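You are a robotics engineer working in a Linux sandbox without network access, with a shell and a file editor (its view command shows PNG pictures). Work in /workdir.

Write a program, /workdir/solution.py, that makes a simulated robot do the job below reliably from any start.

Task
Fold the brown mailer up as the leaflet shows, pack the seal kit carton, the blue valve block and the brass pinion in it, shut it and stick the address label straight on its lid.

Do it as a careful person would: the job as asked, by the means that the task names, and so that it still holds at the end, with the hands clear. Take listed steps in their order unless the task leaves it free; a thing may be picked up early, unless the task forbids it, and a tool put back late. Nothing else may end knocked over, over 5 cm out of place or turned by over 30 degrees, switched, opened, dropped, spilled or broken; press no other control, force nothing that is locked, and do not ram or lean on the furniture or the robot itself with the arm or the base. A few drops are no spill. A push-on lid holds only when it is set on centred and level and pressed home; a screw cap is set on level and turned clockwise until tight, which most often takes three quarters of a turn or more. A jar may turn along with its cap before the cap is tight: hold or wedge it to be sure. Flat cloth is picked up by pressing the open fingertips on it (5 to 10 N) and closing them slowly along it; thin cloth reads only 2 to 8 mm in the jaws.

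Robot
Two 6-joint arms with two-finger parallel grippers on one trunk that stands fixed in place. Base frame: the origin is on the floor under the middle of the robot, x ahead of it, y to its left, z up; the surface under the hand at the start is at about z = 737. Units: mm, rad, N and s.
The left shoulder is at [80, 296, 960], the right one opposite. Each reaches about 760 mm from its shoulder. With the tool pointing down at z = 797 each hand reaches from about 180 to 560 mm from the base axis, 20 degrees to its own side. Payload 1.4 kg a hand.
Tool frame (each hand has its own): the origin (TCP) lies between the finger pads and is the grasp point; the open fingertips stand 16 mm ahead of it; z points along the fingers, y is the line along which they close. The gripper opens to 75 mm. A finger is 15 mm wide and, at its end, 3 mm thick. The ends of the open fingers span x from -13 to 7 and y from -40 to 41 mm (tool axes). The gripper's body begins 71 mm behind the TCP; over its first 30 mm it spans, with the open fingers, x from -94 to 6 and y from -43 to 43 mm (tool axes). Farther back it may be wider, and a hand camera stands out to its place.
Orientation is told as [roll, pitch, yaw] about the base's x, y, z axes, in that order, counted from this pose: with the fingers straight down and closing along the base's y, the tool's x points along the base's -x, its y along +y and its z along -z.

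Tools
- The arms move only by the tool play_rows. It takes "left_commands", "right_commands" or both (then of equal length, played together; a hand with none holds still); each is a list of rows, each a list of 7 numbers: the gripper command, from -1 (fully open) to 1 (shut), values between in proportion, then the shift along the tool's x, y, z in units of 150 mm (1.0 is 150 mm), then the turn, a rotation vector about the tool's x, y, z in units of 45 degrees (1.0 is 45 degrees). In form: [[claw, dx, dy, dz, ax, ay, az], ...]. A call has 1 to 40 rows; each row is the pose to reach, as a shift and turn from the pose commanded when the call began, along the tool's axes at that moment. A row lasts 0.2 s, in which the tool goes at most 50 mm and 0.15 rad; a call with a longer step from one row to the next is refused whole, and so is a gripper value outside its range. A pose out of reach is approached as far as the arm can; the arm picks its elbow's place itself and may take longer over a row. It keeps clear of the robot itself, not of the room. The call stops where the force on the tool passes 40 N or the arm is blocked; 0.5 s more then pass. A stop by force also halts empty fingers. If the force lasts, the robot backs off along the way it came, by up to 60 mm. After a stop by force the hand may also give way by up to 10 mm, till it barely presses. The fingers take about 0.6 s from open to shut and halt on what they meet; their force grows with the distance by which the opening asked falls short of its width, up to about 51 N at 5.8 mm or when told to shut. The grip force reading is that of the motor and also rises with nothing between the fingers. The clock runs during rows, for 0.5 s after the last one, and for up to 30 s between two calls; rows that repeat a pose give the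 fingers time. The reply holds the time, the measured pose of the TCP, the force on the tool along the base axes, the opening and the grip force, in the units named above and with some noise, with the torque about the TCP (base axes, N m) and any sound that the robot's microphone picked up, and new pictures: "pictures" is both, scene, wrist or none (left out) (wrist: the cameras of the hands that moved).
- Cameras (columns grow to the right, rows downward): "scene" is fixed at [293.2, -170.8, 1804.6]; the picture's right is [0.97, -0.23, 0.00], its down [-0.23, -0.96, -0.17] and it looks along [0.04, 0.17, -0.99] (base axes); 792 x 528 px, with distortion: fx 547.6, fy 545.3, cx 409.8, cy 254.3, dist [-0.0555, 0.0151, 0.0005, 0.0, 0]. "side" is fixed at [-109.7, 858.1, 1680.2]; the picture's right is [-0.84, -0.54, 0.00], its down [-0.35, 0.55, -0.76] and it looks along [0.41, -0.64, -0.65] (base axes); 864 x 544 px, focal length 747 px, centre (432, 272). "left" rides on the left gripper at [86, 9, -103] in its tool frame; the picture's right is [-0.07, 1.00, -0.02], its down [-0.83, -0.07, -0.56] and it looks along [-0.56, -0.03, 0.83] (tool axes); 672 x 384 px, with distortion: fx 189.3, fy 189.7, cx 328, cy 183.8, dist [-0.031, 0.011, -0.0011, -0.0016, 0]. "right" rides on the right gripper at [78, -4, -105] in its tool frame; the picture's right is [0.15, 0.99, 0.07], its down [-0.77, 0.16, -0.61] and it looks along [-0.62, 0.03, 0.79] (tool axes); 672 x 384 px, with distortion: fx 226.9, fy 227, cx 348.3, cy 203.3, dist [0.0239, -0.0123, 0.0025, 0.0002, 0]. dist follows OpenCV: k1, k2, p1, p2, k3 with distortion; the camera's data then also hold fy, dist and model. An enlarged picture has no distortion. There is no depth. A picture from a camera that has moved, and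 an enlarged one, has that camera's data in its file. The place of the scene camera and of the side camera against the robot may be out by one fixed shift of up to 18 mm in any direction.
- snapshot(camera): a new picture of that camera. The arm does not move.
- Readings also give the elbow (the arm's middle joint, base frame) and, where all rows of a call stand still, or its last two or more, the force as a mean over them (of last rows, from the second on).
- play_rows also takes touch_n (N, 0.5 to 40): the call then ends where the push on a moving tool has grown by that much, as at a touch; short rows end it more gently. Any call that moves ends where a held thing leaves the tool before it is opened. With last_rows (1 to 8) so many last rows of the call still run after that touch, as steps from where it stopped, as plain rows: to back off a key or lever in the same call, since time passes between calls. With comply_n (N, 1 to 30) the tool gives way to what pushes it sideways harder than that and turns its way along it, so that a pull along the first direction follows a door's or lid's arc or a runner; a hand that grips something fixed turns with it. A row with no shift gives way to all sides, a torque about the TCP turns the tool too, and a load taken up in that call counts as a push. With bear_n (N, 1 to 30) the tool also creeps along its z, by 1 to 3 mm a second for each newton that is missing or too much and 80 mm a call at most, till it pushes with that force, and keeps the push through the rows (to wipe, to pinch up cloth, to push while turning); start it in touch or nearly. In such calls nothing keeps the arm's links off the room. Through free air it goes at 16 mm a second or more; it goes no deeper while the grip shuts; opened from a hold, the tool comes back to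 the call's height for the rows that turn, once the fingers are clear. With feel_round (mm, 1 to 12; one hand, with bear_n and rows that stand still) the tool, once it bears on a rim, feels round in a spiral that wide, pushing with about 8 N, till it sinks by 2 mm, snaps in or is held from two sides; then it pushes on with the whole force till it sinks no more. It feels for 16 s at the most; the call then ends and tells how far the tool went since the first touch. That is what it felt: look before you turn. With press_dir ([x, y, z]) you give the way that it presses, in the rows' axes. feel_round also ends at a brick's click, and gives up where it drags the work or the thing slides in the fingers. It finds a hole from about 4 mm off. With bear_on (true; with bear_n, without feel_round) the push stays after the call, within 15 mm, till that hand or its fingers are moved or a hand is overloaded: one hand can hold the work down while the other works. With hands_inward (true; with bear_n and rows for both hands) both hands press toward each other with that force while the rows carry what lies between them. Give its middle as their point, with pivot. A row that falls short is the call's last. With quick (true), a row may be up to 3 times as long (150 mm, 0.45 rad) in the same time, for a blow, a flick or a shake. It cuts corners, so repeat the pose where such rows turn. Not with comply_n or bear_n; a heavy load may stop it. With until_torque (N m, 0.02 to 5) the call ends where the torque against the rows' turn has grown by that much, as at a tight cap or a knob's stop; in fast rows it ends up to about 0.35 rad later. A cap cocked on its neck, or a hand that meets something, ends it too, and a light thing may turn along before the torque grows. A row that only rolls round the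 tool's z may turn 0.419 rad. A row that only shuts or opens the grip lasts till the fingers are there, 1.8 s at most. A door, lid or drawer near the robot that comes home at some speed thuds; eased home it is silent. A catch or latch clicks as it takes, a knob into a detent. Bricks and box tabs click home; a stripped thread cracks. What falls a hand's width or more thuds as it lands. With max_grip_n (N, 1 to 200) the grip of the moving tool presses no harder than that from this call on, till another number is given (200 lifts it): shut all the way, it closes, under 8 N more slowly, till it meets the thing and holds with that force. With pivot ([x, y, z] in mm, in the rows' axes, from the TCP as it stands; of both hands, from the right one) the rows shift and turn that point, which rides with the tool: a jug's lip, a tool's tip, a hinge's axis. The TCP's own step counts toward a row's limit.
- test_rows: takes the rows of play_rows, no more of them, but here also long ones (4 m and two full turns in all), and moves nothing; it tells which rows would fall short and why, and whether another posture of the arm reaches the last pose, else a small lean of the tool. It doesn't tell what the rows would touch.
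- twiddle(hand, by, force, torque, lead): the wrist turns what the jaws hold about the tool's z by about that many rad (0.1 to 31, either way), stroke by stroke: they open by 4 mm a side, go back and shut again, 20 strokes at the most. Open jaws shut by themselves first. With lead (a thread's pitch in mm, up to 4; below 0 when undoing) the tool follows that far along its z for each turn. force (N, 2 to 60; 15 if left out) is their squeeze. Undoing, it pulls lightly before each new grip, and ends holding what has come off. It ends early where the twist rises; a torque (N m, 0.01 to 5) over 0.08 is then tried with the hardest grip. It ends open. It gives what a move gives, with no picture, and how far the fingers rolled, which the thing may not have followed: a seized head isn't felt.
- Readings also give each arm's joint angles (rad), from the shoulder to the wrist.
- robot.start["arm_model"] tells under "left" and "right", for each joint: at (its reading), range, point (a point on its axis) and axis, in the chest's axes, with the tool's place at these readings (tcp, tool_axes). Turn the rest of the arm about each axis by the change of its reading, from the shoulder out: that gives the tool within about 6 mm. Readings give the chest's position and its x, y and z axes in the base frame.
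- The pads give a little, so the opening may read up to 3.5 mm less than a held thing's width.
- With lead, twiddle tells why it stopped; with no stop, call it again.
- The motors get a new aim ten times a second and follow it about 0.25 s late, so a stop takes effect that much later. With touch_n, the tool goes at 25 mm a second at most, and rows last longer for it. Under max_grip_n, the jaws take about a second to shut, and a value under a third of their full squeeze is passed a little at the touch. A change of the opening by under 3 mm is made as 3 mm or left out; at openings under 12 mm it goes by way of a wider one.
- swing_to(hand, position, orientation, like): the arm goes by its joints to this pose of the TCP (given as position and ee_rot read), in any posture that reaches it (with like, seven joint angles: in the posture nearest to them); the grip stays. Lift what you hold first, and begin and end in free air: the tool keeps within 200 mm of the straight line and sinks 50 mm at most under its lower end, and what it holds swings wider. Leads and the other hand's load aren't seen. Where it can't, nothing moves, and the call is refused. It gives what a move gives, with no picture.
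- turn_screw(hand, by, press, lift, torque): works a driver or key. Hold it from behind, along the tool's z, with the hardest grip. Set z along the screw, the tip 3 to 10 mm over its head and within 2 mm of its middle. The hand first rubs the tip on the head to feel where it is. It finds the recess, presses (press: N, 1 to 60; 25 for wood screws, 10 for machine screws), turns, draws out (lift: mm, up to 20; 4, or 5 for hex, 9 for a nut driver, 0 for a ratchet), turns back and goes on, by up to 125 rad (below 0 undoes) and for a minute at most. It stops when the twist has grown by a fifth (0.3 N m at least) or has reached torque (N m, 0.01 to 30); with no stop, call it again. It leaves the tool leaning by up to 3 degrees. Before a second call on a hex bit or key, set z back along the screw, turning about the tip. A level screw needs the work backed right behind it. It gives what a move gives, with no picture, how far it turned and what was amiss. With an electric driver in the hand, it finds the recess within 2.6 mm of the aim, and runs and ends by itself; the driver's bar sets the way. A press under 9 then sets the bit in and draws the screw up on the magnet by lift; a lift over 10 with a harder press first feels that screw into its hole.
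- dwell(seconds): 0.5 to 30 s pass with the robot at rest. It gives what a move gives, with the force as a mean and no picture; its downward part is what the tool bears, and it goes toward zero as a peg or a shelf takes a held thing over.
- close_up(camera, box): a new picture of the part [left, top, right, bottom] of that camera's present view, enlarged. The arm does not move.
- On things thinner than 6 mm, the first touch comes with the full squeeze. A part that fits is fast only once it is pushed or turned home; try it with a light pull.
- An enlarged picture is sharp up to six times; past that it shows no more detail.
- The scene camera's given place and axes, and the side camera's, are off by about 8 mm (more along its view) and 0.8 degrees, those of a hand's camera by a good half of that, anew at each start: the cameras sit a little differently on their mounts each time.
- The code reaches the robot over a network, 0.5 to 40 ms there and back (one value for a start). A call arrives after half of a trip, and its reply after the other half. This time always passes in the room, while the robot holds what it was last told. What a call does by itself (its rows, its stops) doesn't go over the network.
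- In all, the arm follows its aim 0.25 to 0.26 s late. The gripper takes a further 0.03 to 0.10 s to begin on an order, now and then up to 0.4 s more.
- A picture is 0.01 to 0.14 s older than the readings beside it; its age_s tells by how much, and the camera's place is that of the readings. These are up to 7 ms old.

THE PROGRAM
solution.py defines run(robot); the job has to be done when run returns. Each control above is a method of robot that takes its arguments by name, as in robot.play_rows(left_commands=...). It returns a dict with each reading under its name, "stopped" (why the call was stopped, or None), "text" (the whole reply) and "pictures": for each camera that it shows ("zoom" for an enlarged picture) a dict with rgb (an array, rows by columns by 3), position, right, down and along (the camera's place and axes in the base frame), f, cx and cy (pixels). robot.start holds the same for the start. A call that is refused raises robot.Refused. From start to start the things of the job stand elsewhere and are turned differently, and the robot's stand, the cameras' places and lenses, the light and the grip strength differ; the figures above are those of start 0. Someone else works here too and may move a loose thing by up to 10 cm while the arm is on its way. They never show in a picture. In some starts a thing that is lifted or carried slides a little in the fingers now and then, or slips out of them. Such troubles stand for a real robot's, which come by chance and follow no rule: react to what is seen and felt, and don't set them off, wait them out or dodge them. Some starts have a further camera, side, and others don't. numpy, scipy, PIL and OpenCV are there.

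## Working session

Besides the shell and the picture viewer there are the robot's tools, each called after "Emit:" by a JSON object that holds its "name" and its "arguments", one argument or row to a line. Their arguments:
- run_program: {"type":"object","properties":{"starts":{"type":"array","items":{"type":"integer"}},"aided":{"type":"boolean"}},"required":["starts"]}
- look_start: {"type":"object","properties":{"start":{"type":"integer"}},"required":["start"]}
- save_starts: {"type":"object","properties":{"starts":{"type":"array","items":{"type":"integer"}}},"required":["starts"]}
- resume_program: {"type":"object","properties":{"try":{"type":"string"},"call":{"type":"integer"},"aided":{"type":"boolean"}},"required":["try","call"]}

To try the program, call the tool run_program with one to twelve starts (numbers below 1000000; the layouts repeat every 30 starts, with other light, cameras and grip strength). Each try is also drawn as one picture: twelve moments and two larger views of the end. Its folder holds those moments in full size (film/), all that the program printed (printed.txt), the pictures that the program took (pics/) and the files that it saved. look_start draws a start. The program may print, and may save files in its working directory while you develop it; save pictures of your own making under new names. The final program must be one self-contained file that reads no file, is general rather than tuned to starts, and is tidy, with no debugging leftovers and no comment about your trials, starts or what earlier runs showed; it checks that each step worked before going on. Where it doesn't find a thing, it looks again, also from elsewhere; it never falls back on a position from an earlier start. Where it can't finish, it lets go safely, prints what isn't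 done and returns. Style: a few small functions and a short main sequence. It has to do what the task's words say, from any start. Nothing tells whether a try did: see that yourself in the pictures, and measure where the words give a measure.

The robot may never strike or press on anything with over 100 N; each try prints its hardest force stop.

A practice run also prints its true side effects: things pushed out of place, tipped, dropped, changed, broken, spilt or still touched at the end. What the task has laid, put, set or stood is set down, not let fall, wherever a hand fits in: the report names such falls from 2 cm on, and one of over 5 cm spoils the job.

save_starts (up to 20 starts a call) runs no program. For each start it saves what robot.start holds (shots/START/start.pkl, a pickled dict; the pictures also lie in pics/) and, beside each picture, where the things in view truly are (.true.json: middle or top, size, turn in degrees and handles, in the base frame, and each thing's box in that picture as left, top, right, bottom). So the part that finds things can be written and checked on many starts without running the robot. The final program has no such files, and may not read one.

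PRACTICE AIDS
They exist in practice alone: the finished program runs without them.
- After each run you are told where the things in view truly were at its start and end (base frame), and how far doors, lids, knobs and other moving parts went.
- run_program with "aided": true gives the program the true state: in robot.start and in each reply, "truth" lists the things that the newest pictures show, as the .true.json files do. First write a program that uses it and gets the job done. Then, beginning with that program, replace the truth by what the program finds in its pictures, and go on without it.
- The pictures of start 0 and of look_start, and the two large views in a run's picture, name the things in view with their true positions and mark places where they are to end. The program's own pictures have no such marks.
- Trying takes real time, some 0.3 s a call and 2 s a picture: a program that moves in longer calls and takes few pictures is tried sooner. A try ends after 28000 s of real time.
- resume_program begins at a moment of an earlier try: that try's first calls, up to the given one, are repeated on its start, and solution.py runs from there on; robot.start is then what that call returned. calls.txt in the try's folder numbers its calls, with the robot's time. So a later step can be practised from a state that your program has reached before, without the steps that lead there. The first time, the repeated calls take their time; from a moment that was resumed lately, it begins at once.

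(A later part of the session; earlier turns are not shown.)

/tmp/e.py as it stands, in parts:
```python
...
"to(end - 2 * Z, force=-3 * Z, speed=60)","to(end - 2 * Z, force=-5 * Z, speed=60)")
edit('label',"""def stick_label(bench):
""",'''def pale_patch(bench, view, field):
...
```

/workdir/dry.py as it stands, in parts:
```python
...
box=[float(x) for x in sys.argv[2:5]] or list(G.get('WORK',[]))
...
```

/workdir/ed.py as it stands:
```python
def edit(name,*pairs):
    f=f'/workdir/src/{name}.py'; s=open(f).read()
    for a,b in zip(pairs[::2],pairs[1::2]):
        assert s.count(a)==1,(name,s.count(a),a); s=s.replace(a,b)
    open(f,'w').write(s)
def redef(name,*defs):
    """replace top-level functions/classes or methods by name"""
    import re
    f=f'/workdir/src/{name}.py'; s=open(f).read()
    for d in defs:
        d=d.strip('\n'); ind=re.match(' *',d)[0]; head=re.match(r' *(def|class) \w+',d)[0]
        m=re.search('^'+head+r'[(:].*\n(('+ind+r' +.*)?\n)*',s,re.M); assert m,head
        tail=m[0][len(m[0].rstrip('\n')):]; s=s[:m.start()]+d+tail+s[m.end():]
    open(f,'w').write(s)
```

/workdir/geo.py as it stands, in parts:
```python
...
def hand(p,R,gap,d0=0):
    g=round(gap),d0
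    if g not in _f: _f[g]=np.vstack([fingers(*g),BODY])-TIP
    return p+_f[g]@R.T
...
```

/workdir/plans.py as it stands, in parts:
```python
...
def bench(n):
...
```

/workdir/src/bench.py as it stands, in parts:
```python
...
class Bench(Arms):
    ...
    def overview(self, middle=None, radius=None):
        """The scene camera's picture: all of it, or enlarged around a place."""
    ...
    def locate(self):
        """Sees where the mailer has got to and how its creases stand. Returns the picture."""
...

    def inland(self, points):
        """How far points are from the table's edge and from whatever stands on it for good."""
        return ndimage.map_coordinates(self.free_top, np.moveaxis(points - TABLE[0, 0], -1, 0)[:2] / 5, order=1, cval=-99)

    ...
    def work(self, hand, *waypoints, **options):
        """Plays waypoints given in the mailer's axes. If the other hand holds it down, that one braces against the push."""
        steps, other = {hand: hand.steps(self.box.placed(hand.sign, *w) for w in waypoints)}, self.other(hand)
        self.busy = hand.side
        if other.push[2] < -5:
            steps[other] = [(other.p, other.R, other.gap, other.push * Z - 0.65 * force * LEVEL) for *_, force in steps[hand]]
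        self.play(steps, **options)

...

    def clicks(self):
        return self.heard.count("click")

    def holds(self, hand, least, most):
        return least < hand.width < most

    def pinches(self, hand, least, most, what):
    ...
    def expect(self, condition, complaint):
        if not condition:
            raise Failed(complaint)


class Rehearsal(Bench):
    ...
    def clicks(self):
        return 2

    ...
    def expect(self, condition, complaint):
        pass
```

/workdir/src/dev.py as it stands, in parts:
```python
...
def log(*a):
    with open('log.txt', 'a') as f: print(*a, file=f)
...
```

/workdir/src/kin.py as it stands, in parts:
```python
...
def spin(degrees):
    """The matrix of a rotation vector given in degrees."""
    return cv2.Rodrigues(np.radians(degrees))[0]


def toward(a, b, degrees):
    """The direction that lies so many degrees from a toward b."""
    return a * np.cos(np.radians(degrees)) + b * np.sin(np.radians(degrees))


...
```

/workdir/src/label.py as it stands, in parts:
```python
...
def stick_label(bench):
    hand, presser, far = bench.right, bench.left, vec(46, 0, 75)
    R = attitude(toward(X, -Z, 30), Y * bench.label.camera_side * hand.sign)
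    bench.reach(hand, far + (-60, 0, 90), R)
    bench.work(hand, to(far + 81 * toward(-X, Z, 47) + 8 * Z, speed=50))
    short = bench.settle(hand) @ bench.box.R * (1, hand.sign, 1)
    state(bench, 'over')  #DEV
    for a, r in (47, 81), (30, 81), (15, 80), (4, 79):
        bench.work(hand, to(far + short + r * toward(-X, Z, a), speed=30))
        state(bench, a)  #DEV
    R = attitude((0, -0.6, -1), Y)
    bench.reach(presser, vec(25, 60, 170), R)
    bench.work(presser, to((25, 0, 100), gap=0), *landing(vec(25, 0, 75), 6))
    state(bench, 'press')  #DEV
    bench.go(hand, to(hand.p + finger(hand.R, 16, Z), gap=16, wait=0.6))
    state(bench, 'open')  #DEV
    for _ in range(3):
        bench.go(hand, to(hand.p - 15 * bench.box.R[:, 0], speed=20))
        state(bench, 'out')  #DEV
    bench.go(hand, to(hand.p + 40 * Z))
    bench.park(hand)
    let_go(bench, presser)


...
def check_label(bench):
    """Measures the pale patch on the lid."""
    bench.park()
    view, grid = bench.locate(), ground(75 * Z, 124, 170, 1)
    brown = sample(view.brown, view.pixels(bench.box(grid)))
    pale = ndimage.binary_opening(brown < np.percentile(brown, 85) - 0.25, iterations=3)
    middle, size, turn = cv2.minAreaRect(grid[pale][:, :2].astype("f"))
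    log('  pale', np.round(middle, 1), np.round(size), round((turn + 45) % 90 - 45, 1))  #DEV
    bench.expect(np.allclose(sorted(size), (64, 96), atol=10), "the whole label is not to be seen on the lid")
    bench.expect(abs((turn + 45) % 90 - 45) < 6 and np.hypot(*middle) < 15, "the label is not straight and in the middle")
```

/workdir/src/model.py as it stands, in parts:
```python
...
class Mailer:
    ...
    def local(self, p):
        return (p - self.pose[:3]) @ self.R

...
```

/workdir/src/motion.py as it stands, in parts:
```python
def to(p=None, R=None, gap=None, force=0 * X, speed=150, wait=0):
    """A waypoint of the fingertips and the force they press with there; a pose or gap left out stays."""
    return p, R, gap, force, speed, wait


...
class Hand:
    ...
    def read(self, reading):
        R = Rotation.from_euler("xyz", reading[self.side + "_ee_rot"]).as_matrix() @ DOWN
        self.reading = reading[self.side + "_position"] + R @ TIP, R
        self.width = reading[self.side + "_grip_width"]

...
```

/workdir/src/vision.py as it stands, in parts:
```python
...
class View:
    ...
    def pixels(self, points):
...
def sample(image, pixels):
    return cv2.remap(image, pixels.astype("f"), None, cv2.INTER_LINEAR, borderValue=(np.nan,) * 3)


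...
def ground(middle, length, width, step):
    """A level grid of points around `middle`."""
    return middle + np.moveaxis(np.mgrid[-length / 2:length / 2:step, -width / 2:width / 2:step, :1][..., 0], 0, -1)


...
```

```bash
cd /workdir && python3 - <<'E'
s=open('/tmp/e.py').read(); exec(s[:s.index("edit('label'")])
edit('bench',"""    def inland(self, points):
""",'''    def pale(self, field):
        """The points of a field over the shut lid where no brown card shows."""
        view = self.overview(self.box(0, 0, 75), 200)
        brown = sample(view.brown, view.pixels(self.box(field)))
        return field[ndimage.binary_opening(brown < np.percentile(brown, 85) - 0.25, iterations=3)]

    def free_end(self, hand):
        """How far the label, which slopes down over the lid, stands out of the fingers, and how far to their left."""
        tips, slope = self.box.local(hand.at), spin(39 * Y)
        patch = (self.pale(tips + ground(59 * X, 68, 150, 1) @ slope.T) - tips) @ slope
        self.expect(len(patch) > 300, "the label is not in the fingers")
        log('  free end', len(patch), patch[:, 0].max().round(), patch[:, 1].mean().round(1))  #DEV
        return patch[:, 0].max(), patch[:, 1].mean()

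    def inland(self, points):
''',
"""    def clicks(self):
        return 2
""","""    def clicks(self):
        return 2

    def free_end(self, hand):
        return 78, 0
""")
edit('label',"""    for a, r in (47, 81), (30, 81), (15, 80), (4, 79):
        bench.work(hand, to(far + short + r * toward(-X, Z, a), speed=30))
""","""    length, aside = bench.free_end(hand)
    for a, slack in (47, 3), (30, 3), (15, 2), (4, 1):
        bench.work(hand, to(far + short + aside * Y + (length + slack) * toward(-X, Z, a), speed=30))
""",
"""    view, grid = bench.locate(), ground(75 * Z, 124, 170, 1)
    brown = sample(view.brown, view.pixels(bench.box(grid)))
    pale = ndimage.binary_opening(brown < np.percentile(brown, 85) - 0.25, iterations=3)
    middle, size, turn = cv2.minAreaRect(grid[pale][:, :2].astype("f"))
""","""    bench.locate()
    middle, size, turn = cv2.minAreaRect(bench.pale(ground(75 * Z, 124, 170, 1))[:, :2].astype("f"))
""")
E
./mk && time python3 dry.py 0 2>&1 | tail -n 8 | cut -c1-200; cat dry.py | head -70
```

```text
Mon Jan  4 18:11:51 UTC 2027
plan (380,40,-10) 15b 15a 16 16 16 15 13b (450,40,10) 10 35 35 34 5 13 35;aside pinion [410. 400. 737.5] 94.0;aside carton [500. 400. 737.5] 85.0;aside block [450. 480. 737.5] 84.0;EXC Failed('the car
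dry: t 192 calls 184
MB 202
"""Kinematic dry run of solution.py against a saved start (no physics): dry.py START [x y heading]"""
import sys,pickle,json,glob,os,runpy,traceback,numpy as np
exec(open('/workdir/geo.py').read())
SG={'left':1,'right':-1}
class Mock:
    class Refused(Exception): pass
    def __init__(s,n,box=None):
        s.start=pickle.load(open(f'/workdir/shots/{n}/start.pkl','rb'))
        s.start['truth']=sum([json.load(open(f))['things'] for f in sorted(glob.glob(f'/workdir/shots/{n}/pics/*.true.json'),key=lambda f:'scene' not in f)],[])
        if box: s.start['truth'][0]['centre'][:2]=box[:2]; s.start['truth'][0]['yaw']=box[2]-90
        s.pose={h:(np.array(s.start[h+'_position']),Rotation.from_euler('xyz',s.start[h+'_ee_rot']).as_matrix()@DOWN) for h in SG}
        s.t=0; s.n=0; s.said={}; s.gap={h:75 for h in SG}; s.z=s.start['truth'][0]['centre'][2]
    def say(s,h,kind,v):
        key=(h,kind,' '.join(f'{f.name}:{f.lineno}' for f in traceback.extract_stack() if 'solution' in f.filename and f.name not in('go','move','work','call','run','swing','reach','play','<lambda>','<listcomp>','<dictcomp>','carry_out','make_room','persist','lay_out')))
        s.said[key]=min(v,s.said.get(key,99))
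    def check(s,h):
        tip=lambda h:(SG[h],s.pose[h][0]+s.pose[h][1]@TIP,s.pose[h][1])
        l=leeway(*tip(h))
        if l<2:
            q=joints(*tip(h)); s.say(h,'far' if q[2]<26 else f'J{np.minimum(q-JOINT_RANGE[:,0],JOINT_RANGE[:,1]-q).argmin()+1}',l)
        a=arm(*tip(h),s.gap[h]); o='left' if h=='right' else 'right'
        if bodydist(a)<13: s.say(h,'BODY',bodydist(a))
        if np.linalg.norm(s.pose[h][0]-s.pose[o][0])<380:
            d=armdist(a,arm(*tip(o),s.gap[o]))
            if d<16: s.say('','ARMS',d)
    def reply(s):
        r=dict(s.start); r['t']=round(s.t,1); s.n+=1
        for h in SG:
            r[h+'_position']=s.pose[h][0].tolist(); r[h+'_ee_rot']=Rotation.from_matrix(s.pose[h][1]@DOWN).as_euler('xyz').tolist(); r[h+'_grip_width']=s.gap[h]
        r['pictures']=dict(r['pictures'],zoom=r['pictures']['scene']); return r
    def swing_to(s,hand,position,orientation,**k):
        s.pose[hand]=(np.array(position),Rotation.from_euler('xyz',orientation).as_matrix()@DOWN); s.check(hand); s.t+=1.2; return s.reply()
    def play_rows(s,**k):
        p0=dict(s.pose); hs=[h for h in SG if h+'_commands' in k]
        for i in range(len(k[hs[0]+'_commands'])):
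            for h in hs:
                r=np.array(k[h+'_commands'][i]); p,R=p0[h]; new=(p+R@r[1:4]*150,R@spin(r[4:]*45))
                if np.linalg.norm(new[0]-s.pose[h][0])>50: s.say(h,'step',0)
                if Rotation.from_matrix(new[1].T@s.pose[h][1]).magnitude()>.15: s.say(h,'turnstep',0)
                s.pose[h]=new; s.gap[h]=(1-r[0])*37.5
            for h in hs: s.check(h)
            s.t+=.2
        s.t+=.5; return s.reply()
    def __getattr__(s,n): return lambda **k: s.reply()
import tempfile; os.chdir(tempfile.mkdtemp())
G={}; exec(compile(open('/workdir/solution.py').read().replace(os.environ.get('OLD','@@'),os.environ.get('NEW','')),'solution.py','exec'),G)
box=[float(x) for x in sys.argv[2:5]] or list(G.get('WORK',[]))
m=Mock(int(sys.argv[1]),box)
def fakespot(view,pat,*a):
    name=next((k for k,v in G['PATTERNS'].items() if v is pat),'mailer')
    if name in BENCH[0].parts: return (1,*BENCH[0].parts[name])
    t=G['TRUTH'][G['NAMES'][name]]; return 1,vec(*t['centre'][:2],m.z-1.5),(t['yaw']+90*(name in('mailer','label')))*(name!='pinion')
def fakemap(A):
    top=pickle.load(open('/workdir/tops.pkl','rb'))[int(sys.argv[1])%30]; T=G['TABLE']; full=np.zeros(top.shape,np.uint8)
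    cv2.fillConvexPoly(full,cv2.convexHull(cv2.findNonZero(top.astype(np.uint8))),1)
    top=top|(full>0)&((T[...,0]<590)|(abs(T[...,1])>380)); A.free_top=5*(ndimage.distance_transform_edt(top)-ndimage.distance_transform_edt(~top))
_wd=G['Bench'].withdraw; _rel=G['release']; _sa=G['set_aside']; DROP=[]
def wd(A,h): DROP.append((h.p*LEVEL+(m.z-1.5)*Z,None)); _wd(A,h)
def rel(A): h=A.left; DROP.append((h.p*LEVEL+(m.z-1.5)*Z,np.degrees(np.arctan2(-h.R[0,1],h.R[1,1])))); _rel(A)
def sa(A,name,b):
    old=G['seek']; G['seek']=lambda A,n:(DROP[-1][0],DROP[-1][1] or A.parts[n][1]); _sa(A,name,b); G['seek']=old
    if DROP[-1][1] is None: G['log']('drawn',name,A.parts[name][0])
G['Bench'].withdraw=wd; G.update(release=rel,set_aside=sa,rough_shift=lambda *a:0)
G.update(RESUME=None,align=lambda *a,**k:9999,match_fingertips=lambda v:0,DRY=True,spot=fakespot,map_table=fakemap,holds=lambda *a:True,save=lambda *a:0,overlay=lambda *a:0,checkpoint=lambda *a:0)
G['Bench'].expect=G['Bench'].check_folds=lambda *a:0; G['Bench'].meets=G['Bench'].holds=lambda *a:True
G['Bench'].clicks=lambda s:2; G['check_label']=G['on_feeder']=lambda *a:1
_row=G['Hand'].row
def row(h,p,R,gap,force):
    low=arm(h.sign,p,R,gap,45)[:,2].min()-m.z
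    if low<19: m.say(h.side,'LOW',low)
real	1m19.739s
user	1m19.166s
sys	0m0.702s
```

```bash
cd /workdir && sed -i "s/^G\['Bench'\].clicks=lambda s:2;/G['Bench'].clicks=lambda s:2; G['Bench'].pinches=lambda *a:0; G['Bench'].free_end=lambda *a:(78,0);/" dry.py && sed -i 's/far + short + aside \* Y/far + short - hand.sign * aside * Y/' src/label.py && ./mk && python3 dry.py 0 2>&1 | tail -n 8 | cut -c1-250
```

```text
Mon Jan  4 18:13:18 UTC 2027
plan (380,40,-10) 15b 15a 16 16 16 15 13b (450,40,10) 10 35 35 34 5 13 35;aside pinion [410. 400. 737.5] 94.0;aside carton [500. 400. 737.5] 85.0;aside block [450. 480. 737.5] 84.0;
dry: t 589 calls 431
MB 202
```

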